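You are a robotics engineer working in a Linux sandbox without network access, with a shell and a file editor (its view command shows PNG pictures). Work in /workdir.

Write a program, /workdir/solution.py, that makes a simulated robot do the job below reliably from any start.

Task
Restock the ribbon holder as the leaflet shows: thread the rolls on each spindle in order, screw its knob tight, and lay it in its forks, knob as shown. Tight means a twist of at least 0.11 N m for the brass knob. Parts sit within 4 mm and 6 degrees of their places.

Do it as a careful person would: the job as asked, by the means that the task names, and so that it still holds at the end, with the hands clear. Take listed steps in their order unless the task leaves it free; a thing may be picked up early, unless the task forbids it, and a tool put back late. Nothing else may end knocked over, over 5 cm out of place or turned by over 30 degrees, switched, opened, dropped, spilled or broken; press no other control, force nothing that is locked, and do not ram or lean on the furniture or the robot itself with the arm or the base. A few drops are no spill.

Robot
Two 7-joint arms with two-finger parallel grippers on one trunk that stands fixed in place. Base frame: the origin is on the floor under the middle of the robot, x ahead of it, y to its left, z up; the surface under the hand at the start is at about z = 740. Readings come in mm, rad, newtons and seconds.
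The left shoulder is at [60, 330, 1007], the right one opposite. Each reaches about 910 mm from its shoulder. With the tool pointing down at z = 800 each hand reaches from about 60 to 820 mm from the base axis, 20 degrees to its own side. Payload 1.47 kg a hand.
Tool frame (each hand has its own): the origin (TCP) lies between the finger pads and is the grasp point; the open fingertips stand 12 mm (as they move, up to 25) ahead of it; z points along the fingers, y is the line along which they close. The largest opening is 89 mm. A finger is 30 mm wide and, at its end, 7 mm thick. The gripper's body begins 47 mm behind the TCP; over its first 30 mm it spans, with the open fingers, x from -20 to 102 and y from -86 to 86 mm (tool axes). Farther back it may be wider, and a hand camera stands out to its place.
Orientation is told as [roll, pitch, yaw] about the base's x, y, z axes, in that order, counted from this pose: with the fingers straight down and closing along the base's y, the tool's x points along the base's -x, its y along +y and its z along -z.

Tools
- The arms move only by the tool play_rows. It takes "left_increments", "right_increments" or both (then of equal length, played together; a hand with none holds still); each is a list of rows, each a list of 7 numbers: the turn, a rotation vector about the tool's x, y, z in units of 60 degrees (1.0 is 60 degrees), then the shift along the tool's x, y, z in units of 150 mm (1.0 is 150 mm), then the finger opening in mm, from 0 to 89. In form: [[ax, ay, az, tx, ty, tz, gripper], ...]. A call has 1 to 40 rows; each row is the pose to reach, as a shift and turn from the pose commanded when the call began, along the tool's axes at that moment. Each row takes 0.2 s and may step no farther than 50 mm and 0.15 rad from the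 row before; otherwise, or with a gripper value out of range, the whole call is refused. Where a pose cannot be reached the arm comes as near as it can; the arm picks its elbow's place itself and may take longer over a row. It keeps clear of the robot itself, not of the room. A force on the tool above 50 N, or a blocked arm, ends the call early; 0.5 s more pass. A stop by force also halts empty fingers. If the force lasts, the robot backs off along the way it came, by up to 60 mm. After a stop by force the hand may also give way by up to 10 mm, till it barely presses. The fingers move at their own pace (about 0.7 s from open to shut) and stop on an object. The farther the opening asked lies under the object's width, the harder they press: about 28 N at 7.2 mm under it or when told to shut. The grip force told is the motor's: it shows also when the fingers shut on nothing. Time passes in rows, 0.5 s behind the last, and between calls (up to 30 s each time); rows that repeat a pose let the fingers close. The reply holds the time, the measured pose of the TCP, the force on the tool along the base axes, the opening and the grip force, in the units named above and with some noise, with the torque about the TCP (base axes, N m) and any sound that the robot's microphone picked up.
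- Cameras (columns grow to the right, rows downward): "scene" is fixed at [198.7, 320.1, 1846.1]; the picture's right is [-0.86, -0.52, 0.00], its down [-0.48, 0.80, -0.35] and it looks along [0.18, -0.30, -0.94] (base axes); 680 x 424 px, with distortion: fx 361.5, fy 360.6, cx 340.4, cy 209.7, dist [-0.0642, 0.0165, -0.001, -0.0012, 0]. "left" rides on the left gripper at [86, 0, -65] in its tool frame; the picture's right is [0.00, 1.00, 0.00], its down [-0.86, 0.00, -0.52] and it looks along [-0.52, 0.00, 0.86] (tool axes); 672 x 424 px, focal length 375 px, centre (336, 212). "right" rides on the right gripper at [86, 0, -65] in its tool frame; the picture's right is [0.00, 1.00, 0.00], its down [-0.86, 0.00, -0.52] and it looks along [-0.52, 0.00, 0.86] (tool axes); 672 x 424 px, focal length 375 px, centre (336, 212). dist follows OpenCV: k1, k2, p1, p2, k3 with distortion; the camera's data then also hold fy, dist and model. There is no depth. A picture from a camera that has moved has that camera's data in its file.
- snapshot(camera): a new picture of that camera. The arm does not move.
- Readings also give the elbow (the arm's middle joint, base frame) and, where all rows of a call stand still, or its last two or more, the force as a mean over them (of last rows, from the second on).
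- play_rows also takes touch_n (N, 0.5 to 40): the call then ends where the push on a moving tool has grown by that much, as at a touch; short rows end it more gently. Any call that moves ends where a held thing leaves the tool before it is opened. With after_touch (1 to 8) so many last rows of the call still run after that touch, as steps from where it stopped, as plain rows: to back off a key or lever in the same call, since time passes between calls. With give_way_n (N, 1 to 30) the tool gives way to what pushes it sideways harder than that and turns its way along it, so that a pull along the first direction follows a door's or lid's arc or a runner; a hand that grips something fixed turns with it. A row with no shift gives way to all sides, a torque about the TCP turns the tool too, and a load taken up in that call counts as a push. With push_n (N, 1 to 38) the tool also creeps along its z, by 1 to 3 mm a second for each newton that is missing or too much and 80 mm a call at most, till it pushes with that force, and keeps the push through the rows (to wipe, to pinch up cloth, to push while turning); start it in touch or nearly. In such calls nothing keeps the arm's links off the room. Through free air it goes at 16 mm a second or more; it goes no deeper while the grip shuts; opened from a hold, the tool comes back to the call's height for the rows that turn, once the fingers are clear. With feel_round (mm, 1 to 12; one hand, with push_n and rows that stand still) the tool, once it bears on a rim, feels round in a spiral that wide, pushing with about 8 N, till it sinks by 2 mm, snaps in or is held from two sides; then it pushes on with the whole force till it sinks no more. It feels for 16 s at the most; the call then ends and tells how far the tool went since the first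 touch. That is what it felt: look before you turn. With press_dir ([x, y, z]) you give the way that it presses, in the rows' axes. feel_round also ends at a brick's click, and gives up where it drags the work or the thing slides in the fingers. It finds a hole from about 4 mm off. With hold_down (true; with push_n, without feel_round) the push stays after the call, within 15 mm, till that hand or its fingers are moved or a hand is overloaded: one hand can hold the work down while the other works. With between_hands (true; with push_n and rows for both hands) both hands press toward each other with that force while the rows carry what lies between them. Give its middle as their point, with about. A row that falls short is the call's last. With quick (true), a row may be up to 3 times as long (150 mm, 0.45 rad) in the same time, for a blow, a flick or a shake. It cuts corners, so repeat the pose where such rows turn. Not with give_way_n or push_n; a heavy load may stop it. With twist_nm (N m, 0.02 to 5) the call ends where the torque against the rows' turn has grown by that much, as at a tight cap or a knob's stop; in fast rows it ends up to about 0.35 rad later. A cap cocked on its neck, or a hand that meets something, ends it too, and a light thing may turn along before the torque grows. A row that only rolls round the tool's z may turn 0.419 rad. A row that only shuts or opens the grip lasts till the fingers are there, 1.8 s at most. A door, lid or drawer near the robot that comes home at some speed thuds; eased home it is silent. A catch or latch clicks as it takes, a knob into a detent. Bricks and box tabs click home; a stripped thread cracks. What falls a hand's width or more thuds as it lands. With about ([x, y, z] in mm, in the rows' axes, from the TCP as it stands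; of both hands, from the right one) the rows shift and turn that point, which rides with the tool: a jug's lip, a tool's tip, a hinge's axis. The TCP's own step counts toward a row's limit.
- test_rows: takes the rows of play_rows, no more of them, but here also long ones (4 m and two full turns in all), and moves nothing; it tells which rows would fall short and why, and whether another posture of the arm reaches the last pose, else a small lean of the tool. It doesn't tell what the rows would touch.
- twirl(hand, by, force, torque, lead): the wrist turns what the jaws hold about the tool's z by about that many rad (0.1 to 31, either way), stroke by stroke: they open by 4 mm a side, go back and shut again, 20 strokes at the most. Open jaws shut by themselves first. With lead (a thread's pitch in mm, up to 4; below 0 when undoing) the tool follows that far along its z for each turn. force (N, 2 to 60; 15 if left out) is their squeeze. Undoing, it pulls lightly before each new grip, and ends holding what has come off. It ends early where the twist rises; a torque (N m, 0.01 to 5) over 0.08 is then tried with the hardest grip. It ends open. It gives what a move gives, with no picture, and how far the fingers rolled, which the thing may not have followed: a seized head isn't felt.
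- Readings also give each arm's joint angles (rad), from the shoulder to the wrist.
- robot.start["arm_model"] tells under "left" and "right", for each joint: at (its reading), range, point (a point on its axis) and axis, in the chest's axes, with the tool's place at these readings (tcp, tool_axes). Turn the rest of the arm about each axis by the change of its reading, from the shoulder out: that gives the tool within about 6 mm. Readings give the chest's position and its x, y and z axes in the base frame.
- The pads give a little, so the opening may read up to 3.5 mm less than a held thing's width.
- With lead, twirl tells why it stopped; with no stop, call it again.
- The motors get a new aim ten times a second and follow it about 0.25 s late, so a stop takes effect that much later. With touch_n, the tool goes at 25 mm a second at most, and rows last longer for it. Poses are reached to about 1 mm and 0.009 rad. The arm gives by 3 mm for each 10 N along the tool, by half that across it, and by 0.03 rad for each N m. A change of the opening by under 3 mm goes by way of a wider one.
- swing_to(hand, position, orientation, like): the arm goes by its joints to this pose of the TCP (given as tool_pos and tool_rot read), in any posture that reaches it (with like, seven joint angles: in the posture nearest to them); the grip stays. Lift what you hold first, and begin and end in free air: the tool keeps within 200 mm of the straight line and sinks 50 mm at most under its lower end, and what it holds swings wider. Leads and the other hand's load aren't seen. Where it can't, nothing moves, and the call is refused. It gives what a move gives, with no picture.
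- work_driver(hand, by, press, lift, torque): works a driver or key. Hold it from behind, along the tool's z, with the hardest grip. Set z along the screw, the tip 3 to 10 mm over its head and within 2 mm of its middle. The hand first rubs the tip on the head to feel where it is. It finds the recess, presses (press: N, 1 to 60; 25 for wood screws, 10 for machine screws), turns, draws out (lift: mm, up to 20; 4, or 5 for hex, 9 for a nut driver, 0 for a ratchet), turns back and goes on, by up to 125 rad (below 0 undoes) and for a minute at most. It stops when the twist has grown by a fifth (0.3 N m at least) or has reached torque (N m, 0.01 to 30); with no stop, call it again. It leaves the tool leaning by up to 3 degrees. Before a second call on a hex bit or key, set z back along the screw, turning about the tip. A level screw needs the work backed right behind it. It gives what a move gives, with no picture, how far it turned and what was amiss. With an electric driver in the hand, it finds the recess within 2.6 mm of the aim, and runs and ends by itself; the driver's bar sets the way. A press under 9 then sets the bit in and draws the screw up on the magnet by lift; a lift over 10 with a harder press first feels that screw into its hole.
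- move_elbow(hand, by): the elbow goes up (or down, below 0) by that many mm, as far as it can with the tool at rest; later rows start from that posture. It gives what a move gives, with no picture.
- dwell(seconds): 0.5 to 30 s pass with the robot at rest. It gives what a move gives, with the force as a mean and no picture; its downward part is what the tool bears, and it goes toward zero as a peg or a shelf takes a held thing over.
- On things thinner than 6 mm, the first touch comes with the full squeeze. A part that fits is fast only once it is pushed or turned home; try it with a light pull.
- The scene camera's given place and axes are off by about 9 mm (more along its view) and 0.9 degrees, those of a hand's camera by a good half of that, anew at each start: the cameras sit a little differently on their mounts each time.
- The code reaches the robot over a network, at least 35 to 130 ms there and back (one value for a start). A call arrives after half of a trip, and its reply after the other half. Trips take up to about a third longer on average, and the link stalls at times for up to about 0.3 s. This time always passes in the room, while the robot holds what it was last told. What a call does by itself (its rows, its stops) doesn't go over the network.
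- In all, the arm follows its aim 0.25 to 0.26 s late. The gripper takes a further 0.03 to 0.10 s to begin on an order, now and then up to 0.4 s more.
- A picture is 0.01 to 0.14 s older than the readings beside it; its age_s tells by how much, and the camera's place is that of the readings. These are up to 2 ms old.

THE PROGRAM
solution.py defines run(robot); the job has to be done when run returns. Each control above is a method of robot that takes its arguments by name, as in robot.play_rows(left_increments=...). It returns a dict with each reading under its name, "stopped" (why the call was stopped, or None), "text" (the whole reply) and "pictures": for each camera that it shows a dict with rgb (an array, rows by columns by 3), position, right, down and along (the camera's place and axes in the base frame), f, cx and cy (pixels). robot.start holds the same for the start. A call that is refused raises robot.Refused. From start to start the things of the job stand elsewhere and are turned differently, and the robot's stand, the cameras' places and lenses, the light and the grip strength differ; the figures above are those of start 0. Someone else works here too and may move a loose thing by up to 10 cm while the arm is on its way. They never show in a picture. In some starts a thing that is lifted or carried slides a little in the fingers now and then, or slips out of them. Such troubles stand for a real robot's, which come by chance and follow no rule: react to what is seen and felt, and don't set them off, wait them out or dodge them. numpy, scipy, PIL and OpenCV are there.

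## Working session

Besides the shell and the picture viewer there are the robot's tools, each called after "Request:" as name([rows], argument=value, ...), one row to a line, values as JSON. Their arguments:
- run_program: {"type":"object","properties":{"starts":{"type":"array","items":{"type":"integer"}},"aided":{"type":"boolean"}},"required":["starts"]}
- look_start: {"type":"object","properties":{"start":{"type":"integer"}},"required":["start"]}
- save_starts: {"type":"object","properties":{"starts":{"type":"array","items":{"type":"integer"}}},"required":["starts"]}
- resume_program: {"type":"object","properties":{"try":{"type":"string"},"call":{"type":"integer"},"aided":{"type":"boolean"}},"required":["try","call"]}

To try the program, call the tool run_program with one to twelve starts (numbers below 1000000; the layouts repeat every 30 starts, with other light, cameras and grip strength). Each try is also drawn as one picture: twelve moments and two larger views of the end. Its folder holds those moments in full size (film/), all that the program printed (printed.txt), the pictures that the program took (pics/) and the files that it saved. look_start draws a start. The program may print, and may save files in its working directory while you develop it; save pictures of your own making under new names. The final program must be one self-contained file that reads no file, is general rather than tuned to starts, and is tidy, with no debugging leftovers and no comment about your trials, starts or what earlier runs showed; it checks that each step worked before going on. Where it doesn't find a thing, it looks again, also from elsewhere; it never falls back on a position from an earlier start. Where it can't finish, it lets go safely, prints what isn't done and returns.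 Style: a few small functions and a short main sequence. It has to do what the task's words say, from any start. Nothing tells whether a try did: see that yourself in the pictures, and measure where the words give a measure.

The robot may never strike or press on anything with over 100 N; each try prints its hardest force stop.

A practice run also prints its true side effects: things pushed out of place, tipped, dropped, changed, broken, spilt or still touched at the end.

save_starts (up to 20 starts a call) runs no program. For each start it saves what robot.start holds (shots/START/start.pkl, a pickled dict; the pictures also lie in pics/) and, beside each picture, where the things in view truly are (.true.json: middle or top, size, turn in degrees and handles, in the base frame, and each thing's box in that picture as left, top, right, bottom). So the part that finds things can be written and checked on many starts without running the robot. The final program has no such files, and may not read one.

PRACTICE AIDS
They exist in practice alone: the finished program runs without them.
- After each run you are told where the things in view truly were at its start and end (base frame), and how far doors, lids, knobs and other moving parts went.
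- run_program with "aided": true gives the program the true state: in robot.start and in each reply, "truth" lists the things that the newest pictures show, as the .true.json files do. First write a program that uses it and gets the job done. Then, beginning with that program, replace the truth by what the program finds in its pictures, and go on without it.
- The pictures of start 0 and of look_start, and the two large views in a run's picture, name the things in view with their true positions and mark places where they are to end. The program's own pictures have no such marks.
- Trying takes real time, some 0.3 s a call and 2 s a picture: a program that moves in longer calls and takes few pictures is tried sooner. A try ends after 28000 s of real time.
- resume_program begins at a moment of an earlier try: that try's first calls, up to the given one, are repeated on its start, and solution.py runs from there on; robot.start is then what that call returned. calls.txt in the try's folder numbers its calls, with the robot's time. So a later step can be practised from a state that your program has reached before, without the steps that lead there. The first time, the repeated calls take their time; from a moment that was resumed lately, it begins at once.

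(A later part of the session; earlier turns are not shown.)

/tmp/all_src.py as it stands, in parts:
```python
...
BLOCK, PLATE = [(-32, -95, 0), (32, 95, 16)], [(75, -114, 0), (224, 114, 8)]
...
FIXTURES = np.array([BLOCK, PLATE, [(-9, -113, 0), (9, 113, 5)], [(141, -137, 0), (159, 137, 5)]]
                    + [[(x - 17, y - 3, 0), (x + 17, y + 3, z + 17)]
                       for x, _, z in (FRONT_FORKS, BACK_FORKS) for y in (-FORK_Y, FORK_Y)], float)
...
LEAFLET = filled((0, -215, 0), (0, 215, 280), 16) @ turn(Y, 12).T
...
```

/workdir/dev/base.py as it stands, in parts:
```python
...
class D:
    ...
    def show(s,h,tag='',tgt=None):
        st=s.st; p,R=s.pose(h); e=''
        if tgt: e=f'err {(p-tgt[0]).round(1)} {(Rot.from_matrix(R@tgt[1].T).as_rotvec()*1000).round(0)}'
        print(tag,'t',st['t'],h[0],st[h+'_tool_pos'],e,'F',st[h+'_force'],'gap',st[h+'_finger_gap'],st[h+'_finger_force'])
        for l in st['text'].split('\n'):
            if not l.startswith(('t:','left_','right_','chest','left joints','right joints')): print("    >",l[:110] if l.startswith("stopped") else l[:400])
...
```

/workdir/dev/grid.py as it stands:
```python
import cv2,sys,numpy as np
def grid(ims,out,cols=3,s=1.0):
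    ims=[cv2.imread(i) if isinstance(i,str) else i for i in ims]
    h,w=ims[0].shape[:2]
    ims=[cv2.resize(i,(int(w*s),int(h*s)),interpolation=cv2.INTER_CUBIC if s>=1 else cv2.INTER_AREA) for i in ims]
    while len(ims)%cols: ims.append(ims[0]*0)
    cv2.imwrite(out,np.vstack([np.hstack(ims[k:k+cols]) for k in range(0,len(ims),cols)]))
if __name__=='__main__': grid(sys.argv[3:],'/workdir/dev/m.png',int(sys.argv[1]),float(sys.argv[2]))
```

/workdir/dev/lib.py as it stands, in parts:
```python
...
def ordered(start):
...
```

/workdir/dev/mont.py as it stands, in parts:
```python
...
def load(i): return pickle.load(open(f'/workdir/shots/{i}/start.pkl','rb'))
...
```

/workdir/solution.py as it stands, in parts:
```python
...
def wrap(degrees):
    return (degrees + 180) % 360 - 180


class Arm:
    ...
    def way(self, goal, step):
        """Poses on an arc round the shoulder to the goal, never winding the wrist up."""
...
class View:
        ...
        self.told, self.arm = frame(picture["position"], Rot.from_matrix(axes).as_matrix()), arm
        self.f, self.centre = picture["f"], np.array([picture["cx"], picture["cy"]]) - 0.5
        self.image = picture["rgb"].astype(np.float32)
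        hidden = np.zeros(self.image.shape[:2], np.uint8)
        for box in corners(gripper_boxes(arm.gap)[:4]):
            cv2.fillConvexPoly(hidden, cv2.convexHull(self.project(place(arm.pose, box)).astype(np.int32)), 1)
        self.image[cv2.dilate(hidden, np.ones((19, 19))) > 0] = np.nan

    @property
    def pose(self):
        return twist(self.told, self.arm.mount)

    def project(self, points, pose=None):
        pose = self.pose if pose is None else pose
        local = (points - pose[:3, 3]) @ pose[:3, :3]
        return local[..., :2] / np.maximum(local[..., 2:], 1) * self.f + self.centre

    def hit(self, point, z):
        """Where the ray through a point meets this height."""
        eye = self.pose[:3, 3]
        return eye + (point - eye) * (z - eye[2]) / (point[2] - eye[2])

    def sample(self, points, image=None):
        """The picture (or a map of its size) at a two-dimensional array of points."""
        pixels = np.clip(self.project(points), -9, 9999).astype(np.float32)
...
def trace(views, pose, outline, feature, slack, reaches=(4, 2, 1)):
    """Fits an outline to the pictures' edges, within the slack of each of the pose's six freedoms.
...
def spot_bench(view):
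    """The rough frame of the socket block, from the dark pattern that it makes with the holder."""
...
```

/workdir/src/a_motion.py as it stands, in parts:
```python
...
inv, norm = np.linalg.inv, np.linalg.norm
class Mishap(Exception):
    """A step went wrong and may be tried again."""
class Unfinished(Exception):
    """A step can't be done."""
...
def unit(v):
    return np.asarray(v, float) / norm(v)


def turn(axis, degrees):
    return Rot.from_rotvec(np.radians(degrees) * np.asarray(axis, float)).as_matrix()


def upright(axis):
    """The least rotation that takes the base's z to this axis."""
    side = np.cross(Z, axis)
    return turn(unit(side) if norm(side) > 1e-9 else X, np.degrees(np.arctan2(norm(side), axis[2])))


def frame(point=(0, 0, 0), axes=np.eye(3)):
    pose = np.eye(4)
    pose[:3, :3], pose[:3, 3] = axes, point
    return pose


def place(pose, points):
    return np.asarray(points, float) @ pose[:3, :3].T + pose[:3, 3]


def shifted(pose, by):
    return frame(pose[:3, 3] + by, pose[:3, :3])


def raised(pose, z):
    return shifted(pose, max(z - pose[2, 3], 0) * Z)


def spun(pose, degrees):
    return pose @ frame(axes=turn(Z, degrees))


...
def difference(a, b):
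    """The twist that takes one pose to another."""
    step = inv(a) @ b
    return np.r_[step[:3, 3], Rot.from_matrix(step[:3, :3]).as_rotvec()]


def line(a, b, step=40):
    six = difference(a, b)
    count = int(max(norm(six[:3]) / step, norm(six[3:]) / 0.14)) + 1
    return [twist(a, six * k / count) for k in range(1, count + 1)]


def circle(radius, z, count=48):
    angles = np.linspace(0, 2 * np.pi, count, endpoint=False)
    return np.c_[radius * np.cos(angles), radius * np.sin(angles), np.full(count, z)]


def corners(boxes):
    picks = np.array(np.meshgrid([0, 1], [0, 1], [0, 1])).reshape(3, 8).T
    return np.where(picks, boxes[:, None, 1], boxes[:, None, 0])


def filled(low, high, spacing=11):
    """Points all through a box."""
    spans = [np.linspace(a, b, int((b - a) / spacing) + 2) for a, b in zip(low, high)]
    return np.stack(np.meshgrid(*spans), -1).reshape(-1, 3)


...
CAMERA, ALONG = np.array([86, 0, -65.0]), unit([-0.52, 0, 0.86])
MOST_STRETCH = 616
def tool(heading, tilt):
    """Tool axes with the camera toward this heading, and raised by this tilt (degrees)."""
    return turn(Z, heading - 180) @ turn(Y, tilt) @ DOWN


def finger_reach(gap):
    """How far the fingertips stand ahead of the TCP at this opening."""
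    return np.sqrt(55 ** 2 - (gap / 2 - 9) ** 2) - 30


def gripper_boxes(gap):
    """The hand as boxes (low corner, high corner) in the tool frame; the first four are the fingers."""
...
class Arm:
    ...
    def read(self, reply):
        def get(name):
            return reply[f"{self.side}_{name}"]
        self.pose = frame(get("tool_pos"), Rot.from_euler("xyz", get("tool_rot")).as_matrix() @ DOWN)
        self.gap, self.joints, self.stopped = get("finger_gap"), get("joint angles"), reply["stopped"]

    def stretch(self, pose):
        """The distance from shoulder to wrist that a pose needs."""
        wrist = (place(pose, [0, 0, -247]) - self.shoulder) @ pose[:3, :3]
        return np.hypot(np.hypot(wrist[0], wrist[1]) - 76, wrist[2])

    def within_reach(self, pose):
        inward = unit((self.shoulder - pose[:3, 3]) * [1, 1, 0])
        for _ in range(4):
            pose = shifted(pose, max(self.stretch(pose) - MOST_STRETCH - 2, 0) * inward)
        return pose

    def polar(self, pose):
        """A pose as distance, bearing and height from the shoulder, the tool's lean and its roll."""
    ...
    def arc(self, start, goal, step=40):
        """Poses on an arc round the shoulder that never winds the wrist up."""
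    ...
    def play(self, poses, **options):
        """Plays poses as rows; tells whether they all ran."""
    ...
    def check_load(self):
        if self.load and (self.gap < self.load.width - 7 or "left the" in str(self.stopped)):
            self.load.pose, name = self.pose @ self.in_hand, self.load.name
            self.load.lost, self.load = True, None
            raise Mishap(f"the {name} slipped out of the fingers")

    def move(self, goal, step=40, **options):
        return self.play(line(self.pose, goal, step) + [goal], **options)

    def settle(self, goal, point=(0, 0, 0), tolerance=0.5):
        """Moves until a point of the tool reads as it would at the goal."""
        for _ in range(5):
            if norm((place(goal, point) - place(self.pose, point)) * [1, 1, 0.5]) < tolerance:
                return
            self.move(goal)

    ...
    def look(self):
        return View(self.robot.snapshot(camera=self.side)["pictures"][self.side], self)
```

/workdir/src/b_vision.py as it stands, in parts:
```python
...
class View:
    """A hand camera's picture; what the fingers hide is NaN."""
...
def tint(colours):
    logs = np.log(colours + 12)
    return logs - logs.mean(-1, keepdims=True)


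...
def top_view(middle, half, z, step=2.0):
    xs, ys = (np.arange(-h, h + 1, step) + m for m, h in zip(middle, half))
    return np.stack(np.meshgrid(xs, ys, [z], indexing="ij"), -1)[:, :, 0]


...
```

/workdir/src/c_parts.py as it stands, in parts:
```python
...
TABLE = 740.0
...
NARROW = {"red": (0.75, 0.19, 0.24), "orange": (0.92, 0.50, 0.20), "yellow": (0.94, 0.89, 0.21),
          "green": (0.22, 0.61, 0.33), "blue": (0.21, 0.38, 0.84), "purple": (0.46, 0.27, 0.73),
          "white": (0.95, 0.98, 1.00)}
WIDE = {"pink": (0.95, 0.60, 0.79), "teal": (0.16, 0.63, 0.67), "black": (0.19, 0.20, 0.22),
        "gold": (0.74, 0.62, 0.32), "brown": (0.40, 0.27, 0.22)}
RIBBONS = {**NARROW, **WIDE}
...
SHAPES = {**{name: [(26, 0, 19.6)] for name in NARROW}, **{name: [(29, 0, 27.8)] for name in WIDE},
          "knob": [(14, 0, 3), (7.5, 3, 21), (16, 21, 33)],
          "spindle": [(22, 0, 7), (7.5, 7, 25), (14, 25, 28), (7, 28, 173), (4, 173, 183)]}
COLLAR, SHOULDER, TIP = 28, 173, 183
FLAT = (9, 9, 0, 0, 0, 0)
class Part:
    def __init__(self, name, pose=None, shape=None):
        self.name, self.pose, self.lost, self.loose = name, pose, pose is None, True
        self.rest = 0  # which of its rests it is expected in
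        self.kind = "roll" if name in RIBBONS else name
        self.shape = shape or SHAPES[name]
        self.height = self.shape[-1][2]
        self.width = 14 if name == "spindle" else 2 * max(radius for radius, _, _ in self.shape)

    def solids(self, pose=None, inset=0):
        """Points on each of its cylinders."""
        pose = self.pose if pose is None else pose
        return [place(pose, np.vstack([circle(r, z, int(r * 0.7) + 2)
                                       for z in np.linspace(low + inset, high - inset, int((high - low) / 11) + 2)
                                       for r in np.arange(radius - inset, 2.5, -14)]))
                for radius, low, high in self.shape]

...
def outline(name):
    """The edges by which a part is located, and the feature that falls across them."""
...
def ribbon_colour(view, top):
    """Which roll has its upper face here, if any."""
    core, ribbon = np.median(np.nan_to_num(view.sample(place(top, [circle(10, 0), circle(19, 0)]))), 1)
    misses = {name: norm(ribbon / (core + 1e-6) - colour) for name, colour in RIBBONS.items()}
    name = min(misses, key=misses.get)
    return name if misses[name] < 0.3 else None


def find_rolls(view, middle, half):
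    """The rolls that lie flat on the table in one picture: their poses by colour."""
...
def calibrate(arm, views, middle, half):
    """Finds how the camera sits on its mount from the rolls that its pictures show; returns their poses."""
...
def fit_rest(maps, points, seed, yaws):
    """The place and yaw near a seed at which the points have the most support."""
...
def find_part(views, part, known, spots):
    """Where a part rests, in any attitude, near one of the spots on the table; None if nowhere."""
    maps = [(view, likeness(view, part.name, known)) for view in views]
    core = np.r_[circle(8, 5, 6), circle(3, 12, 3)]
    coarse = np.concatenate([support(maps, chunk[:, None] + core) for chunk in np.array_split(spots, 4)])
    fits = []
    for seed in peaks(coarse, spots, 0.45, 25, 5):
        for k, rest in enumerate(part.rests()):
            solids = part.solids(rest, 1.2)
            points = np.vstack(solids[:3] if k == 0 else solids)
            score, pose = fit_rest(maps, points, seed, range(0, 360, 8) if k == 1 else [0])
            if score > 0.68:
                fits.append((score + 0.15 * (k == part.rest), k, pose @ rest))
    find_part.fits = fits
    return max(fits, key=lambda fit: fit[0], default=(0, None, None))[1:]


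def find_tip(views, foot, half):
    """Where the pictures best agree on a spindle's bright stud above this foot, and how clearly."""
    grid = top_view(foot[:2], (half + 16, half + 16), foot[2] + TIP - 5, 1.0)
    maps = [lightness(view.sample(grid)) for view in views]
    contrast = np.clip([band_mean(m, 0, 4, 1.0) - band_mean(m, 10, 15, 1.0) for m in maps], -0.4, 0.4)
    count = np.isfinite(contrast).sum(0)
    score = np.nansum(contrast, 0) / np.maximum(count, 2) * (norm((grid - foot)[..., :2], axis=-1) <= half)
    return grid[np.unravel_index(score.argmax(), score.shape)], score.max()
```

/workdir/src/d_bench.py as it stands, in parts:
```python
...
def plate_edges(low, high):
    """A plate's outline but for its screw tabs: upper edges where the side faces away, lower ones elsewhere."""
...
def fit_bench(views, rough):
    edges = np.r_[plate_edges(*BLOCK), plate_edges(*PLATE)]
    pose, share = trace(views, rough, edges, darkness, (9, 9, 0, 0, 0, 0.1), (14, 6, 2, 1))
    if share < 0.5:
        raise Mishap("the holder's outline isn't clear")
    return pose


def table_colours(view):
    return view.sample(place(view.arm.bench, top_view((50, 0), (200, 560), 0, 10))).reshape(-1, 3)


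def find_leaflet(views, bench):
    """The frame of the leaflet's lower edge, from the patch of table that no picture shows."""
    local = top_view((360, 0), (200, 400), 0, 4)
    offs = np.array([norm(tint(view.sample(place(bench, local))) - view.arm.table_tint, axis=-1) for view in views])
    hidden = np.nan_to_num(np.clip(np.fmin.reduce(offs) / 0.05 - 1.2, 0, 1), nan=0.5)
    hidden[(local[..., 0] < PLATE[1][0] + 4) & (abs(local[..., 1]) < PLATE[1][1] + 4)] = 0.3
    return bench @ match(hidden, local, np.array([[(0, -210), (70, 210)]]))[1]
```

View /workdir/dev/m.png

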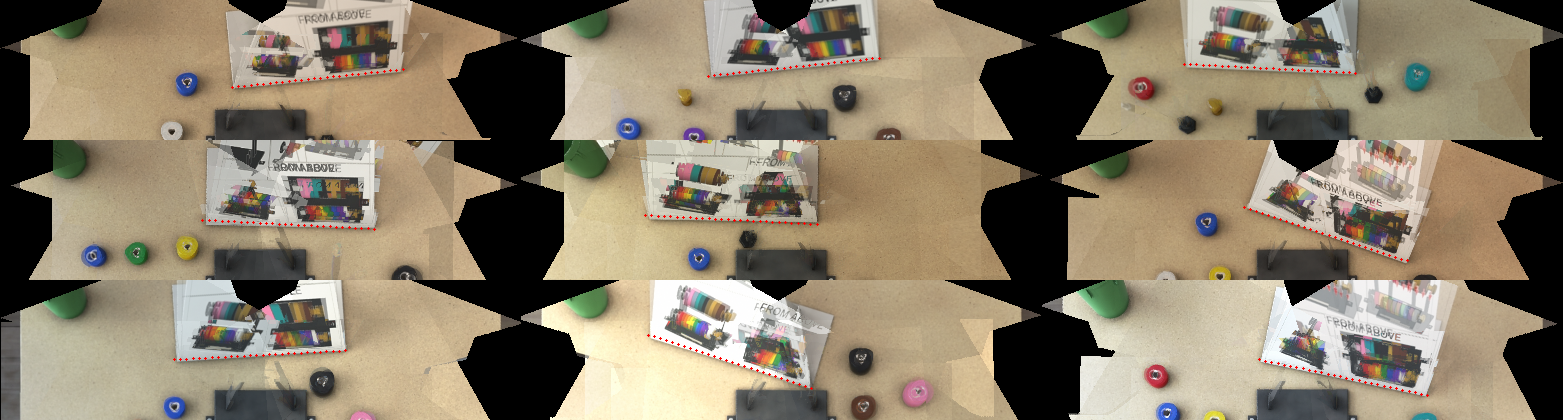

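```bash
cd /workdir; python3 - <<'E'
s=open('src/c_parts.py').read()
s=s.replace('''        self.rest = 0  # which of its rests it is expected in
''','''        self.dropped = False
''')
s=s.replace('''            score, pose = fit_rest(maps, points, seed, range(0, 360, 8) if k == 1 else [0])
            if score > 0.68:
                fits.append((score + 0.15 * (k == part.rest), k, pose @ rest))
    find_part.fits = fits
    return max(fits, key=lambda fit: fit[0], default=(0, None, None))[1:]
''','''            half_turn = 90 if part.kind == "roll" else 180
            score, pose = fit_rest(maps, points, seed, range(-half_turn, half_turn, 8) if k == 1 else [0])
            if score > 0.68:
                fits.append((score + favour[k], pose @ rest))
    return max(fits, key=lambda fit: fit[0], default=(0, None))[1]
''')
s=s.replace('''    fits = []
    for seed''','''    fits, favour = [], (0, 0.1) if part.name == "spindle" else (0.02 if part.dropped else 0.2, 0, 0)
    for seed''')
s=s.replace("foot[2] + TIP - 5","foot[2] + TIP - 8")
s=s.replace('''    def solids(self''','''    @property
    def standing(self):
        return self.pose[2, 2] > 0.95

    @property
    def middle(self):
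        return place(self.pose, self.height / 2 * Z)

    def solids(self''')
open('src/c_parts.py','w').write(s)
s=open('src/a_motion.py').read()
s=s.replace('''            self.load.pose, name = self.pose @ self.in_hand, self.load.name
            self.load.lost, self.load = True, None
            raise Mishap(f"the {name} slipped out of the fingers")''','''            part, self.load = self.load, None
            part.pose, part.lost, part.dropped = self.pose @ self.in_hand, True, True
            raise Mishap(f"the {part.name} slipped out of the fingers")''')
open('src/a_motion.py','w').write(s)
E
cat > src/e_cell.py <<'E'


# ---------------------------------------------------------------- what is where

TRUNK = np.vstack([circle(60, z, 24) for z in range(740, 1000, 20)] + [filled((50, -200, 950), (50, 200, 1060), 25)])
# Viewpoints for the left arm, mirrored for the right: the bench's x and y, distance and heading.
SURVEY = [(60, 290, 500, 60), (20, 170, 320, 85), (80, 110, 330, 0), (20, 170, 320, -85), (60, 230, 500, -70)]
SWEEP = [(x, y, 380, heading) for x, heading in ((-70, 20), (200, -20)) for y in (60, 260, 460)]


class Cell:
    """The arms, the parts, and what else stands on the table."""

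    def __init__(self, robot):
        self.arms = [Arm(robot, "left"), Arm(robot, "right")]
        self.parts = [Part(name) for name in [*RIBBONS, "knob", "knob", "spindle", "spindle"]]
        self.bench = self.leaflet = self.spots = None
        self.fixed, self.backdrop = TRUNK, []

    def furnish(self, bench, leaflet):
        self.bench, self.leaflet = bench, leaflet
        back = filled((BACK_STRIP, -HALF_WIDTH, 0), (BACK_STRIP, HALF_WIDTH, 150), 25)
        self.fixed = np.vstack([TRUNK, place(leaflet, LEAFLET), place(bench, back)]
                               + [place(bench, filled(*box)) for box in FIXTURES])
        self.backdrop = [*place(bench, corners(np.r_[FIXTURES, OFF_TABLE])), place(leaflet, LEAFLET),
                         place(leaflet, filled((0, -215, 0), (160, 215, 0), 99))]
        spots = place(bench, filled((FRONT_EDGE, -HALF_WIDTH, 0), (BACK_STRIP, HALF_WIDTH, 0), 5)[::2])
        ahead, aside, _ = place(inv(leaflet), spots).T
        self.spots = spots[(ahead < 0) | (abs(aside) > 215)]

    def solids(self, *but):
        held = [arm.load for arm in self.arms]
        return [solid for part in self.parts if not (part.lost or part in but or part in held) for solid in part.solids()]

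    def obstacles(self, *but):
        return np.vstack([self.fixed, *self.solids(*but)])

    def loose(self, name):
        return [part for part in self.parts if part.name == name and part.loose]


def viewpoint(arm, target, distance, heading):
    """A pose whose camera looks down at the target, leaning only as far as the arm's reach needs."""
    side = unit(np.cross(target - arm.shoulder, Z))
    for lean in range(0, 60, 4):
        axes = turn(side, lean) @ tool(heading, 31)
        pose = frame(target - axes @ (CAMERA + distance * ALONG), axes)
        back = -axes @ ALONG
        pose = shifted(pose, back * max(0, CLEAR_Z - pose[2, 3]) / back[2])
        if arm.stretch(pose) < 600:
            break
    return arm.within_reach(pose)


def look_at(cell, arm, target, distance, heading):
    travel(cell, arm, viewpoint(arm, target, distance, heading))
    return arm.look()


def tour(cell, arm, bench, stops):
    return [look_at(cell, arm, place(bench, [x, arm.sign * y, 20]), distance, arm.sign * heading)
            for x, y, distance, heading in stops]


def survey(cell, attempt):
    """Calibrates each camera, and finds the bench, the leaflet and the parts."""
    arm = cell.arms[attempt % 2]
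    rough = spot_bench(look_at(cell, arm, np.array([600, 100 * arm.sign, TABLE + 10]), 560, 0))
    views = []
    for arm in cell.arms[::-1] if arm.side == "right" else cell.arms:
        own = tour(cell, arm, rough, SURVEY + SWEEP * (attempt > 0))
        note_rolls(cell, calibrate(arm, own, place(rough, [80, 0, 0])[:2], (270, 540)))
        arm.bench = fit_bench(own, rough)
        arm.table_tint = np.nanmedian(tint(np.vstack([table_colours(view) for view in own])), 0)
        views += own
    cell.furnish(cell.arms[0].bench, find_leaflet(views, cell.arms[0].bench))
    for part in cell.parts:
        if part.lost:
            locate(cell, part, views, cell.spots)


def note_rolls(cell, poses):
    for part in cell.parts:
        if part.loose and part.name in poses:
            part.pose, part.lost, part.dropped = poses[part.name], False, False


def locate(cell, part, views, spots):
    """Finds a part near these spots of the table in new pictures, or marks it lost."""
    part.lost = True
    if part.kind == "roll":
        low, high = spots.min(0)[:2], spots.max(0)[:2]
        for view in views:
            note_rolls(cell, find_rolls(view, (low + high) / 2, (high - low) / 2 + 15))
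    if part.lost and (part.kind != "roll" or part.dropped):
        pose = find_part(views, part, cell.backdrop + cell.solids(), spots)
        if pose is not None:
            part.pose, part.lost = pose, False
    return not part.lost


def near(cell, part, radius):
    return cell.spots[norm((cell.spots - part.middle)[:, :2], axis=1) < radius]


def seek(cell, part):
    """Looks for a lost part round its last place, then all over the table."""
    if part.pose is not None:
        target = near(cell, part, 300)[norm(near(cell, part, 300) - part.middle, axis=1).argmin()]
        arm = min(cell.arms, key=lambda arm: norm(arm.shoulder - target))
        views = [look_at(cell, arm, target + [x, y, 0], 380, 0) for x, y in ((-70, 0), (40, 90), (40, -90))]
        if locate(cell, part, views, near(cell, part, 250)):
            return
    part.dropped = True
    if not locate(cell, part, sum((tour(cell, arm, cell.bench, SWEEP) for arm in cell.arms), []), cell.spots):
        raise Unfinished(f"the {part.name} is nowhere to be seen")
E
cat > src/f_plan.py <<'E'


# ---------------------------------------------------------------- planning

CLEAR_Z = 985  # at this height the fingers pass over a standing spindle
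# For each kind of part: the height on it of the fingers' lowest corner, how far the fingertips reach
# past its axis, and the tilts of the hand, best first, with which it can be put in place.
GRIPS = {"roll": (3, 12, (35, 45, 25, 55, 70, 85)), "knob": (18, 8, (0,)), "spindle": (120, 6, (0, 12)),
         "assembly": (83, 16, (80, 90, 72))}
ANY_TILT = (35, 0, 50, 20, 65, 80)


def grip_pose(part, tilt):
    """The tool's pose in the frame of the part that it holds."""
    low, past, _ = GRIPS[part.kind]
    axes, sine = tool(0, tilt), np.sin(np.radians(tilt))
    return frame([past * sine, 0, low + 15 * sine] - axes[:, 2] * finger_reach(part.width), axes)


def opening_for(part):
    return max(part.width + 16, 44)


def clearance(pose, boxes, obstacles):
    local = (obstacles - pose[:3, 3]) @ pose[:3, :3]
    local = local[np.all((local > boxes.min((0, 1)) - 30) & (local < boxes.max((0, 1)) + 30), 1), None]
    outside = np.maximum(np.maximum(boxes[:, 0] - local, local - boxes[:, 1]), 0)
    return norm(outside, axis=-1).min(initial=30)


def cost(arm, pose, lift, boxes, obstacles):
    """How awkward it is to bring the hand down from this lift to a pose; infinite if it can't be done."""
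    stretches = [arm.stretch(shifted(pose, z * Z)) for z in (0, lift)]
    roll = abs(arm.polar(pose)[5])
    if max(stretches) > MOST_STRETCH or min(stretches) < 260 or roll > 150:
        return np.inf
    room = clearance(pose, boxes, obstacles)
    if room < 2 or place(pose, corners(boxes))[..., 2].min() < TABLE + 1:
        return np.inf
    swing = norm(difference(arm.pose, pose)[3:])
    return ((max(max(stretches) - 560, 0) / 35) ** 2 + (max(360 - min(stretches), 0) / 50) ** 2
            + (12 / room) ** 2 + (roll / 100) ** 4 + 0.1 * swing)


def best_spin(arm, part, pose, grip, lift, obstacles, step=10):
    """The cost and tool pose of the best way round to hold a part that has this pose."""
    boxes = gripper_boxes(opening_for(part))
    options = [spun(pose, spin) @ grip for spin in range(0, 360, step)]
    return min(((cost(arm, option, lift, boxes, obstacles), option) for option in options), key=lambda pair: pair[0])


def plan_grasp(cell, part, start, goal, tilts):
    """The arm, grip and tool pose with which a part is best taken from a pose to a goal, or None."""
    here, there, plans = cell.obstacles(part), cell.obstacles(part, *goal.beside), []
    for arm in cell.arms:
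        for rank, tilt in enumerate(tilts):
            grip = grip_pose(part, tilt)
            put = best_spin(arm, part, cell.bench @ goal.pose, grip, goal.lift, there)[0]
            pick, pose = best_spin(arm, part, start, grip, 25, here) if put < np.inf else (np.inf, None)
            if pick < np.inf:
                plans.append((pick + put + 0.6 * rank + 0.5 * arm.parked, arm, grip, pose))
    return min(plans, key=lambda plan: plan[0])[1:] if plans else None


class Goal:
    """A part's pose in the bench frame, the lift from which it is lowered there, and the parts that it joins."""

    def __init__(self, pose, lift=25, beside=()):
        self.pose, self.lift, self.beside = pose, lift, beside


def free_places(cell, part, toward):
    """Goals on bare table, the nearest to a point first."""
    spots = filled((FRONT_EDGE + 55, -400, 0), (200, 400, 0), 50)[::2]
    obstacles = place(inv(cell.bench), cell.obstacles(part))[:, :2]
    free = [spot for spot in spots if norm(obstacles - spot[:2], axis=1).min() > 50]
    return [Goal(frame(spot)) for spot in sorted(free, key=lambda spot: norm(place(cell.bench, spot) - toward))]


def plan_fetch(cell, part, goal):
    """A grasp that leads to the goal, or else one that leads to a better place on the table, with that place."""
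    tilts = GRIPS[part.kind][2]
    direct = plan_grasp(cell, part, part.pose, goal, tilts)
    if direct:
        return *direct, None
    for stopover in free_places(cell, part, [400, cell.bench[1, 3] / 2, TABLE])[:20]:
        if plan_grasp(cell, part, cell.bench @ stopover.pose, goal, tilts):
            first = plan_grasp(cell, part, part.pose, stopover, ANY_TILT)
            if first:
                return *first, stopover
    raise Unfinished(f"no hand can get at the {part.name}")


def travel(cell, arm, goal):
    """Takes the hand up, over everything and down to a pose, once the other arm is out of the way."""
    for other in cell.arms:
        if other is not arm and not other.parked:
            fly(cell, other, frame([230, other.sign * 640, 1100], tool(other.sign * 50, 0)))
            other.parked = True
    arm.parked = False
    fly(cell, arm, goal)


def fly(cell, arm, goal):
    boxes, obstacles = gripper_boxes(max(arm.gap, 0 if arm.load else arm.opening)), cell.obstacles()
    if arm.load:
        boxes = np.r_[boxes, [(solid.min(0), solid.max(0)) for solid in arm.load.solids(arm.in_hand)]]
    routes = []
    for z in max(arm.pose[2, 3], goal[2, 3]) + np.arange(0, 270, 25):
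        up, over = arm.within_reach(raised(arm.pose, z)), arm.within_reach(raised(goal, z))
        across = [arm.within_reach(pose) for pose in arm.arc(up, over, 36)]
        routes.append((min(clearance(pose, boxes, obstacles) for pose in across), up, across))
        if routes[-1][0] > 24:
            break
    _, up, across = max(routes, key=lambda route: route[0])
    poses = [arm.pose]
    for pose in [up, *across, goal, goal]:
        poses += line(poses[-1], pose)
    if not arm.play(poses[1:]):
        raise Mishap(f"the {arm.side} arm was stopped on its way")
    if norm(difference(arm.pose, goal) * [1, 1, 1, 100, 100, 100]) > 12:
        raise Mishap(f"the {arm.side} arm fell short")
E
cat > src/g_hand.py <<'E'


# ---------------------------------------------------------------- picking up and putting down

def confirm(cell, arm, part, pose):
    """Looks at a part from over its grasp; tells whether it is still where it was."""
    before, arm.opening, views = part.middle, opening_for(part), []
    for aside in (0,) if part.kind == "roll" and part.standing else (-45, 45):
        travel(cell, arm, arm.within_reach(shifted(raised(pose, CLEAR_Z), aside * pose[:3, 1] * [1, 1, 0])))
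        views.append(arm.look())
    if not locate(cell, part, views, near(cell, part, 130)):
        return False
    if part.name == "spindle" and part.standing:
        part.pose = fit_hex(views, part.pose)
        tip, score = find_tip(views, part.pose[:3, 3], 22)
        if score > 0.2 and norm((tip - part.pose[:3, 3])[:2]) > 7:
            part.pose = frame(part.pose[:3, 3] + 2 * Z, upright(tip - part.pose[:3, 3]) @ part.pose[:3, :3])
    return norm(part.middle - before) < 15


def fit_hex(views, pose):
    fits = [trace(views, spun(pose, yaw), *outline("spindle"), (9, 9, 0, 0, 0, 0.3)) for yaw in (0, 15, 30, 45)]
    return max(fits, key=lambda fit: fit[1])[0]


def take(cell, arm, part, grip):
    """Grasps a part, feeling its way down, and lifts it a little."""
    price, pose = best_spin(arm, part, part.pose, grip, 25, cell.obstacles(part))
    if price == np.inf:
        raise Mishap(f"there is no room round the {part.name}")
    part.lost = True
    travel(cell, arm, arm.within_reach(shifted(pose, (85 if part.name == "spindle" else 40) * Z)))
    if not arm.move(pose, 10, touch_n=5):
        raise Mishap(f"the fingers met something over the {part.name}")
    if part.name == "knob" and part.standing:
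        centre, share = trace([arm.look()], pose @ inv(grip), *outline("knob"), FLAT)
        pose = centre @ grip if share > 0.4 else pose
    arm.settle(pose, tolerance=0.6 if part.name == "knob" else 1.5)
    arm.grip(0)
    if not -5 < arm.gap - part.width < 2:
        raise Mishap(f"the fingers did not close on the {part.name}")
    held = pose @ inv(grip) if part.name != "spindle" else part.pose
    arm.load, arm.in_hand = part, inv(arm.pose) @ held
    arm.move(shifted(arm.pose, 25 * Z), 12)
    if part.name == "spindle" and part.standing:
        arm.in_hand = inv(arm.pose) @ fit_hex([arm.look()], arm.pose @ arm.in_hand)


def aim(cell, arm, goal, step=10):
    """The tool pose that best brings the held part to a goal."""
    price, pose = best_spin(arm, arm.load, arm.bench @ goal.pose, inv(arm.in_hand), goal.lift,
                            cell.obstacles(*goal.beside), step)
    if price == np.inf:
        raise Mishap(f"the {arm.load.name} can't be put in place as it is held")
    return pose


def release(arm, rise):
    part, arm.load = arm.load, None
    part.pose, part.lost = arm.pose @ arm.in_hand, False
    arm.grip(opening_for(part) - 2)
    arm.move(arm.within_reach(shifted(arm.pose, rise * Z)), 25)


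def put_down(cell, arm, goal):
    pose, part = aim(cell, arm, goal), arm.load
    travel(cell, arm, shifted(pose, goal.lift * Z))
    arm.move(shifted(pose, -2 * Z), 3, touch_n=3)
    release(arm, 70)
    part.pose, part.dropped = arm.bench @ goal.pose, False


def fetch(cell, part, goal):
    """Brings a part into a hand, held so that it can be put at the goal; returns that arm."""
    for _ in range(6):
        if part.lost:
            seek(cell, part)
        arm, grip, pose, stopover = plan_fetch(cell, part, goal)
        if confirm(cell, arm, part, pose):
            take(cell, arm, part, grip)
            if not stopover:
                return arm
            put_down(cell, arm, stopover)
    raise Mishap(f"the {part.name} could not be picked up")


def free_hands(cell):
    """Puts down what a hand still holds, and opens empty fingers."""
    for arm in cell.arms:
        for goal in free_places(cell, arm.load, arm.pose[:3, 3]) if arm.load else []:
            if arm.load and best_spin(arm, arm.load, arm.bench @ goal.pose, inv(arm.in_hand), goal.lift,
                                      cell.obstacles())[0] < np.inf:
                put_down(cell, arm, goal)
        if not arm.load and arm.opening == 0:
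            arm.grip(max(arm.gap + 10, 44))


def achieve(cell, step, *arguments):
    """Repeats a step that checks its own work until it has worked."""
    for attempt in range(5):
        try:
            if attempt:
                free_hands(cell)
            return step(cell, *arguments, attempt)
        except Mishap as mishap:
            print(f"{step.__name__}: {mishap}")
    raise Unfinished(f"{step.__name__} failed again and again")
E
cat > src/h_job.py <<'E'


# ---------------------------------------------------------------- the job

class Stack:
    """One spindle's share of the job: its rolls, its socket and its forks, and the parts joined so far."""

    def __init__(self, names, socket_y, forks):
        self.names, self.socket, self.forks, self.parts = list(names), np.array([0, socket_y, SOCKET_FLOOR]), forks, []

    def at(self, z):
        return frame(self.socket + z * Z)

    @property
    def top(self):
        return COLLAR + sum(part.height for part in self.parts if part.kind == "roll")

    def add(self, cell, part, z):
        part.pose, part.lost, part.loose = cell.bench @ self.at(z), False, False
        self.parts.append(part)


def nearest_arm(cell, point):
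    return min(cell.arms, key=lambda arm: norm(arm.shoulder - point) + 60 * arm.parked)


def stands_in(cell, stack):
    """Whether two pictures show a spindle's stud upright over this socket."""
    arm = nearest_arm(cell, place(cell.bench, stack.socket))
    tip = place(arm.bench, stack.socket + TIP * Z)
    views = [look_at(cell, arm, tip + [-30, y, 0], 190, 0) for y in (-50, 50)]
    return min(find_tip([view, view], tip - TIP * Z, 4)[1] for view in views) > 0.15


def insert_hex(arm, socket):
    """Dips one flat of the hex into the socket, slides it to the wall, rights it and lowers it; tells if it sank."""
    lead = max((socket[:3, :3] @ turn(Z, a) @ X for a in range(30, 390, 60)), key=lambda flat: flat @ arm.pose[:3, 1])
    rim = socket[:3, 3] + (BLOCK[1][2] - SOCKET_FLOOR) * Z

    def held(ahead, z, lean):
        tilt = turn(np.cross(Z, lead), lean)
        return frame(rim + lead * (20 + ahead) + z * Z - tilt @ lead * 20, tilt @ socket[:3, :3]) @ inv(arm.in_hand)

    arm.move(held(-2.5, 10, 8), 10)
    arm.settle(held(-2.5, 10, 8), arm.in_hand[:3, 3], 0.7)
    arm.move(held(-2.5, -6, 8), 1.5, touch_n=2)
    z = (place(arm.pose @ arm.in_hand, socket[:3, :3].T @ lead * 20) - rim)[2]
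    arm.play([held(ahead, z, 8) for ahead in (-1, 0.5, 2)] + [held(2, z, lean) for lean in np.linspace(8, 0, 7)]
             + [held(2, z - 1.5, 0), held(0, z - 2, 0)])
    arm.move(held(0, -15, 0), 2, touch_n=4)
    return (arm.pose @ arm.in_hand - socket)[2, 3] < 3


def seat_spindle(cell, stack, attempt):
    spindle = min(cell.loose("spindle"), key=lambda part: 1e4 if part.pose is None else norm(part.middle - place(cell.bench, stack.socket)))
    goal = Goal(stack.at(0), 35)
    arm = fetch(cell, spindle, goal)
    pose = aim(cell, arm, goal, 60)
    travel(cell, arm, shifted(pose, goal.lift * Z))
    if not insert_hex(arm, pose @ arm.in_hand):
        arm.move(shifted(pose, goal.lift * Z), 10)
        raise Mishap("the hex head did not sink into its socket")
    release(arm, 95)
    if not stands_in(cell, stack):
        spindle.lost = spindle.dropped = True
        raise Mishap("the spindle does not stand in its socket")
    stack.add(cell, spindle, 0)


def check_hold(arm, slack):
    """Measures in a picture how the part sits in the fingers; returns the picture."""
    view = arm.look()
    pose, share = trace([view], arm.pose @ arm.in_hand, *outline(arm.load.name), slack)
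    if share < 0.4:
        raise Mishap(f"the {arm.load.name} has shifted in the fingers")
    arm.in_hand = inv(arm.pose) @ pose
    return view


def slide_on(cell, arm, stack, goal):
    """Lowers the held roll along the spindle as far as the hand has room; tells whether it went on."""
    hover = shifted(aim(cell, arm, goal), goal.lift * Z)
    shaft, boxes = np.vstack(stack.parts[0].solids()), gripper_boxes(opening_for(arm.load))[4:]
    depth = max(d for d in np.linspace(0, goal.lift, 20) if d == 0 or clearance(shifted(hover, -d * Z), boxes, shaft) > 6)
    for offset in [np.zeros(3), *circle(2, 0, 4)]:
        arm.move(shifted(hover, offset))
        arm.settle(shifted(hover, offset), arm.in_hand[:3, 3], 0.8)
        arm.move(shifted(hover, offset - depth * Z), 5, touch_n=4)
        if place(inv(arm.bench @ stack.at(SHOULDER)) @ arm.pose, arm.in_hand[:3, 3])[2] < -8:
            return True
    arm.move(hover)
    return False


def thread_roll(cell, stack, name, attempt):
    roll, low = cell.loose(name)[0], max(stack.top + 1, TIP - 100)
    goal = Goal(stack.at(low), TIP + 10 - low, stack.parts)
    arm = fetch(cell, roll, goal)
    travel(cell, arm, shifted(aim(cell, arm, goal), goal.lift * Z))
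    check_hold(arm, (9, 9, 3, 0, 0, 0))
    if not slide_on(cell, arm, stack, goal):
        raise Mishap(f"the {name} roll does not go on the spindle")
    release(arm, CLEAR_Z - arm.pose[2, 3])
    if ribbon_colour(arm.look(), arm.bench @ stack.at(stack.top + roll.height)) != name:
        roll.lost = roll.dropped = True
        raise Mishap(f"the {name} roll is not on the spindle")
    stack.add(cell, roll, stack.top)


def set_on_stud(arm, pose):
    """Feels for the stud's top with the knob's flange, then lowers the knob's hole on it; tells whether it sank."""
    def touch(offset):
        arm.move(shifted(arm.pose, max(pose[2, 3] + 8 - arm.pose[2, 3], 0) * Z))
        arm.move(shifted(pose, offset + 8 * Z))
        arm.settle(shifted(pose, offset + 8 * Z), arm.in_hand[:3, 3], 0.4)
        arm.move(shifted(arm.pose, -12 * Z), 1, touch_n=2.5)
        return arm.pose[2, 3]
    top = touch(8 * pose[:3, 1])
    return any(touch(offset) < top - 1.6 for offset in [np.zeros(3), *circle(1.5, 0, 6)])


def screw_knob(cell, stack, attempt):
    knob = min(cell.loose("knob"), key=lambda part: 1e4 if part.pose is None else norm(part.middle - place(cell.bench, stack.socket)))
    goal, last = Goal(stack.at(TIP - 3), 12, stack.parts), stack.parts[-1]
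    arm = fetch(cell, knob, goal)
    travel(cell, arm, arm.within_reach(shifted(aim(cell, arm, goal), 55 * Z)))
    view = check_hold(arm, FLAT)
    axis, share = trace([view], arm.bench @ stack.at(stack.top - last.height), *outline(last.name), (2, 2, 0, 0, 0, 0))
    pose = aim(cell, arm, goal)
    pose = shifted(pose, (axis[:3, 3] - place(pose, arm.in_hand[:3, 3])) * [1, 1, 0])
    if not set_on_stud(arm, pose):
        arm.move(shifted(pose, 20 * Z))
        raise Mishap("the knob does not go on the stud")
    start, arm.load = arm.pose[2, 3], None
    for _ in range(5):
        arm.read(arm.robot.twirl(hand=arm.side, by=25, lead=1.25, torque=0.16))
        if arm.stopped:
            break
    tight = "torque asked for" in str(arm.stopped) and start - arm.pose[2, 3] > 4
    arm.grip(50)
    arm.move(arm.within_reach(shifted(arm.pose, 50 * Z)), 25)
    if not tight:
        knob.lost = knob.dropped = True
        raise Mishap("the knob did not come tight")
    stack.add(cell, knob, SHOULDER)


def lay_spindle(cell, stack, attempt):
    radius = stack.parts[1].width / 2
    shape = SHAPES["spindle"][:3] + [(radius, COLLAR, stack.top)] + [(r, a + SHOULDER, b + SHOULDER) for r, a, b in SHAPES["knob"]]
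    whole = Part("assembly", cell.bench @ stack.at(0), shape)
    cell.parts = [part for part in cell.parts if part not in stack.parts] + [whole]
    goal = Goal(frame(np.add(stack.forks, 99.25 * Y), turn(X, 90)), 30)
    plan = plan_grasp(cell, whole, whole.pose, goal, GRIPS["assembly"][2])
    if not plan:
        raise Unfinished("no hand can take the full spindle to its forks")
    arm, grip, _ = plan
    whole.pose, arm.opening = arm.bench @ stack.at(0), opening_for(whole)
    pose = best_spin(arm, whole, whole.pose, grip, 25, cell.obstacles(whole))[1]
    back = pose @ frame(-55 * Z)
    travel(cell, arm, back)
    if not arm.move(pose, 10, touch_n=5):
        raise Mishap("the fingers met something")
    arm.settle(pose, tolerance=1)
    arm.grip(0)
    arm.load, arm.in_hand = whole, inv(arm.pose) @ shifted(pose @ inv(grip), (stack.top - SHOULDER + 0.5) * Z)
    arm.move(shifted(arm.pose, 30 * Z), 6)
    arm.look()
    pose = aim(cell, arm, goal, 5)
    travel(cell, arm, shifted(pose, goal.lift * Z))
    arm.look()
    arm.settle(shifted(pose, goal.lift * Z), tolerance=0.8)
    arm.move(shifted(pose, -3 * Z), 2, touch_n=5)
    arm.look()
    release(arm, 70)
    whole.loose = False
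    look_at(cell, arm, place(arm.bench, stack.forks), 260, 0)


def run(robot):
    cell = Cell(robot)
    try:
        achieve(cell, survey)
        side = np.sign(np.mean([cell.loose(n)[0].middle[1] for n in NARROW]) - np.mean([cell.loose(n)[0].middle[1] for n in WIDE]))
        stacks = [Stack(NARROW, side * SOCKET_Y, FRONT_FORKS), Stack(WIDE, -side * SOCKET_Y, BACK_FORKS)]
        for stack in stacks:
            missing = [part for part in cell.loose("spindle") if part.lost]
            if missing and stands_in(cell, stack):
                stack.add(cell, missing[0], 0)
        for stack in stacks:
            if not stack.parts:
                achieve(cell, seat_spindle, stack)
        for stack in stacks:
            for name in stack.names:
                achieve(cell, thread_roll, stack, name)
            achieve(cell, screw_knob, stack)
            achieve(cell, lay_spindle, stack)
    except Unfinished as reason:
        print("Not done:", reason)
E
cat > dev/wrap.py <<'E'


# ======== dev wrapper
import pickle, time, traceback, sys as _sys
class _Rec:
    def __init__(s, robot):
        s.r, s.start, s.n = robot, robot.start, 0
        s.f, s.log, s.t = open('rec.pkl', 'wb'), open('log.txt', 'w'), robot.start['t']
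        s.save('start', {}, robot.start)
    def save(s, name, kw, rep):
        rep = dict(rep)
        if rep.get('pictures'): rep['pictures'] = {c: {**p, 'rgb': cv2.imencode('.png', p['rgb'])[1]} for c, p in rep['pictures'].items()}
        pickle.dump((name, kw, rep), s.f); s.f.flush()
    def say(s, *a): print(*a, file=s.log, flush=True)
    def __getattr__(s, name):
        def call(**kw):
            s.n += 1
            who = '<'.join(f.name for f in traceback.extract_stack()[::-1] if f.name not in ('call', 'play', 'wrapped', 'achieve', '<genexpr>', '<listcomp>'))
            who = who.split('<_run')[0].split('<run')[0]
            rep = getattr(s.r, name)(**kw); s.save(name, kw, rep); s.t = rep.get('t', s.t)
            h = kw.get('hand') or ('left' if 'left_increments' in kw else 'right' if 'right_increments' in kw else None)
            if h: s.say(s.n, f"t{rep['t']:.0f}", h[0], who, len(kw.get(h + '_increments', [])), rep[h + '_tool_pos'], 'F', rep[h + '_force'], 'gap', rep[h + '_finger_gap'], 'q', np.round(rep[h + '_joint angles'], 1).tolist(), (rep['stopped'] or '')[:150], *[l[:200] for l in rep['text'].split('\n') if l and not l.startswith(('t:', 'left_', 'right_', 'chest', 'left joints', 'right joints', 'stopped'))])
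            else: s.say(s.n, name, who)
            return rep
        return call
_run = run
def _spy(rec, name, show):
    f = globals()[name]
    def wrapped(*a, **k):
        out = f(*a, **k); msg = show(out, *a)
        if msg: rec.say('   ', name, msg)
        return out
    globals()[name] = wrapped
def _spies(rec):
    np.set_printoptions(suppress=True, precision=1, linewidth=200)
    _spy(rec, 'trace', lambda o, v, p, ol, f, sl, *a: None if _sys._getframe(2).f_code.co_name == 'find_rolls' else f"{(difference(p, o[0]) * [1, 1, 1, 57.3, 57.3, 57.3])} {o[1]:.2f} at {o[0][:3, 3]}")
    _spy(rec, 'find_tip', lambda o, v, foot, h: f"{(o[0] - foot)[:2]} {o[1]:.2f}")
    _spy(rec, 'locate', lambda o, c, p, *a: f"{p.name} {o} {None if p.pose is None else (p.middle, p.pose[:3, 2])}")
    _spy(rec, 'plan_fetch', lambda o, c, p, g: f"{p.name} {o[0].side} tilt {np.degrees(np.arccos(-o[1][2, 2])):.0f} polar {o[0].polar(o[2])} stretch {o[0].stretch(o[2]):.0f} stopover {o[3] and o[3].pose[:2, 3]}")
def run(robot):
    rec = _Rec(robot); _spies(rec)
    plain = print
    globals()['print'] = lambda *a, **k: plain(*a, **k) if k else (plain(f'[{rec.n} t{rec.t:.0f}]', *a), rec.say('!!!', *a))
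    try: _run(rec)
    except Exception: rec.say(traceback.format_exc()); plain(traceback.format_exc()[-500:])
    plain('end', rec.n, rec.t)
E
cat > build.sh <<'E'
#!/bin/sh
cd /workdir; if [ "$1" = final ]; then cat src/*.py > solution.py; else cat src/*.py dev/wrap.py > solution.py; fi
python3 -m py_compile solution.py && (python3 -m pyflakes solution.py 2>/dev/null; true)
E
chmod +x build.sh; ./build.sh; cat dev/geo.py | head -30; python3 - <<'E'
import pickle
s=pickle.load(open('/workdir/shots/3/start.pkl','rb')); print(s.keys())
E
```

```text
import numpy as np,cv2,json,glob,pickle
from scipy.spatial.transform import Rotation as Rot
from scipy.optimize import least_squares
from scipy.ndimage import map_coordinates
def loadpic(f):
    j=json.load(open(f[:-4]+'.json')); j['rgb']=cv2.imread(f)[:,:,::-1]; return j
class Cam:
    def __init__(s,p,x=np.zeros(6)):
        R=np.array([p['right'],p['down'],p['along']]).T; u,_,v=np.linalg.svd(R); R=u@v
        s.p=np.array(p['position'])+R@x[:3]; s.R=R@Rot.from_rotvec(x[3:]).as_matrix(); s.f=p['f']; s.c=np.array([p['cx'],p['cy']])-.5; s.im=p['rgb']
    def proj(s,P):
        q=(np.asarray(P,float)-s.p)@s.R; return q[...,:2]/q[...,2:]*s.f+s.c
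    def ray(s,uv):
        d=(np.asarray(uv,float)-s.c)/s.f; return np.concatenate([d,np.ones(d.shape[:-1]+(1,))],-1)@s.R.T
    def hit(s,uv,z,ax=2):
        d=s.ray(uv); return s.p+d*((z-s.p[ax])/d[...,ax])[...,None]
    def samp(s,P):
        uv=s.proj(P).astype(np.float32); return cv2.remap(s.im,uv[...,0],uv[...,1],cv2.INTER_CUBIC)
    def rect(s,o,a,b,ra,rb,k=4,gridmm=10):
        A=np.arange(ra[0],ra[1],1/k);B=np.arange(rb[1],rb[0],-1/k)
        P=np.array(o)+A[None,:,None]*np.array(a)+B[:,None,None]*np.array(b)
        im=np.ascontiguousarray(s.samp(P)[:,:,::-1])
        if gridmm:
            im=(255*(im/255)**.7).astype(np.uint8); ov=im.copy()
            for v in np.arange(np.ceil(ra[0]/gridmm)*gridmm,ra[1],gridmm):
                x=int(round((v-ra[0])*k)); cv2.line(ov,(x,0),(x,9999),(0,255,0)); cv2.putText(im,str(int(v)),(x+1,10),0,.35,(0,0,255)); cv2.putText(ov,str(int(v)),(x+1,10),0,.35,(0,0,255))
            for v in np.arange(np.ceil(rb[0]/gridmm)*gridmm,rb[1],gridmm):
                y=int(round((rb[1]-v)*k)); cv2.line(ov,(0,y),(9999,y),(0,255,0)); cv2.putText(im,str(int(v)),(0,y-1),0,.35,(0,0,255)); cv2.putText(ov,str(int(v)),(0,y-1),0,.35,(0,0,255))
            im=cv2.addWeighted(im,.75,ov,.25,0)
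        return im
dict_keys(['stopped', 'text', 't', 'left_tool_pos', 'left_tool_rot', 'left_force', 'left_wrist_torque', 'left_finger_gap', 'left_finger_force', 'left_joint angles', 'left_elbow', 'right_tool_pos', 'right_tool_rot', 'right_force', 'right_wrist_torque', 'right_finger_gap', 'right_finger_force', 'right_joint angles', 'right_elbow', 'chest position', 'chest axes', 'pictures', 'arm_model'])
```

```bash
cd /workdir/dev; cat > w5.py <<'E'
from lib import *
class SV:
    def __init__(s,p):
        s.p=p; s.image=p['rgb'].astype(np.float32); s.arm=s
    def sample(s,P,image=None):
        p=s.p; R=np.array([p['right'],p['down'],p['along']]); q=(P-p['position'])@R.T
        uv,_=cv2.projectPoints(q.reshape(-1,3),np.zeros(3),np.zeros(3),np.array([[p['f'],0,p['cx']],[0,p['fy'],p['cy']],[0,0,1]]),np.array(p['dist']))
        uv=uv.reshape(P.shape[:2]+(2,)).astype(np.float32); return cv2.remap(s.image,uv[...,0],uv[...,1],1,borderValue=(np.nan,)*3)
out={};ims=[]
for k in range(30):
    st=pickle.load(open(f'/workdir/shots/{k}/start.pkl','rb')); best=None
    vs=[SV(st['pictures']['scene'])]
    for s in('left','right'):
        a=Arm(types.SimpleNamespace(start=st),s); vs.append(View(st['pictures'][s],a))
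    sc=[]
    O=FIXTURES[:2]
    ins=np.vstack([filled(b[0]+[8,8,0],b[1]-[8,8,0],20) for b in O]); ins[:,2]=10
    rim=np.vstack([plate_edges(*b)[::4] for b in (BLOCK,PLATE)]); outp=rim[:,:3]+rim[:,3:6]*22
    C=np.array([[x,y,740] for x in range(370,771,50) for y in range(-180,321,50)],float)
    tot=0
    for v in vs:
        f=lambda P:(v.sample(C[:,None]+P).max(-1)<105).astype(float)
        tot=tot+f(ins).mean(1)-f(outp).mean(1)
    B=frame(C[tot.argmax()]); v=vs[0]; v.bench=B; v.table_tint=np.nanmedian(tint(table_colours(v)),0); L=find_leaflet([v],B)
    out[k]=(B,L); print(k,B[:2,3],round(tot.max(),1),(inv(B)@L)[:2,3],len(ordered(k)),end=' | ')
    g=place(B,top_view((150,0),(350,650),0,4))[::-1,::-1]; im=np.nan_to_num(v.sample(g))[:,:,::-1].astype(np.uint8).copy()
    for x,y,_ in np.r_[place(inv(B)@L,LEAFLET[LEAFLET[:,2]<1]),rim[:,:3]]: cv2.circle(im,(int((650-y)/4),int((500-x)/4)),1,(0,0,255),-1)
    ims.append(im)
pickle.dump(out,open('layouts.pkl','wb')); montage(ims,'m.png',5)
E
python3 w5.py
```

```text
0 [420.  20.] 2.2 [492. -16.] 16 | 1 [470.  20.] 2.1 [492.  52.] 16 | 2 [520. 120.] 2.5 [492.   0.] 16 | 3 [570.  70.] 2.1 [492.  -4.] 16 | 4 [620.  70.] 1.0 [ 492. -120.] 16 | 5 [470. -30.] 2.3 [488. -68.] 16 | 6 [420.  70.] 2.1 [ 492. -192.] 16 | 7 [570.  20.] 2.4 [ 488. -124.] 16 | 8 [520. -30.] 2.2 [492.  84.] 16 | 9 [520. 120.] 2.3 [492.  72.] 16 | 10 [520.  20.] 1.8 [ 488. -192.] 16 | 11 [520.  20.] 2.3 [492. -16.] 16 | 12 [470.  70.] 1.9 [492.  36.] 16 | 13 [570.  70.] 1.8 [492. -68.] 16 | 14 [570. 120.] 2.1 [ 492. -188.] 16 | 15 [570.  70.] 2.2 [492. 184.] 16 | 16 [470.  70.] 1.9 [492. -52.] 16 | 17 [470.  70.] 2.3 [492.  64.] 16 | 18 [520.  20.] 2.4 [492.  64.] 16 | 19 [520. -30.] 1.9 [492.  -8.] 16 | 20 [570. 120.] 2.2 [492.   8.] 16 | 21 [470. 120.]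 2.4 [492. -56.] 16 | 22 [520. 170.] 2.5 [492. -36.] 16 | 23 [520. 170.] 2.5 [ 492. -100.] 16 | 24 [520. 170.] 2.4 [492.  96.] 16 | 25 [420.  70.] 2.2 [492.  16.] 16 | 26 [420.  70.] 2.6 [492. -52.] 16 | 27 [470.  20.] 2.1 [ 492. -108.] 16 | 28 [470.  20.] 2.6 [488. 192.] 16 | 29 [470. 120.] 2.7 [492. -48.] 16 | 
```

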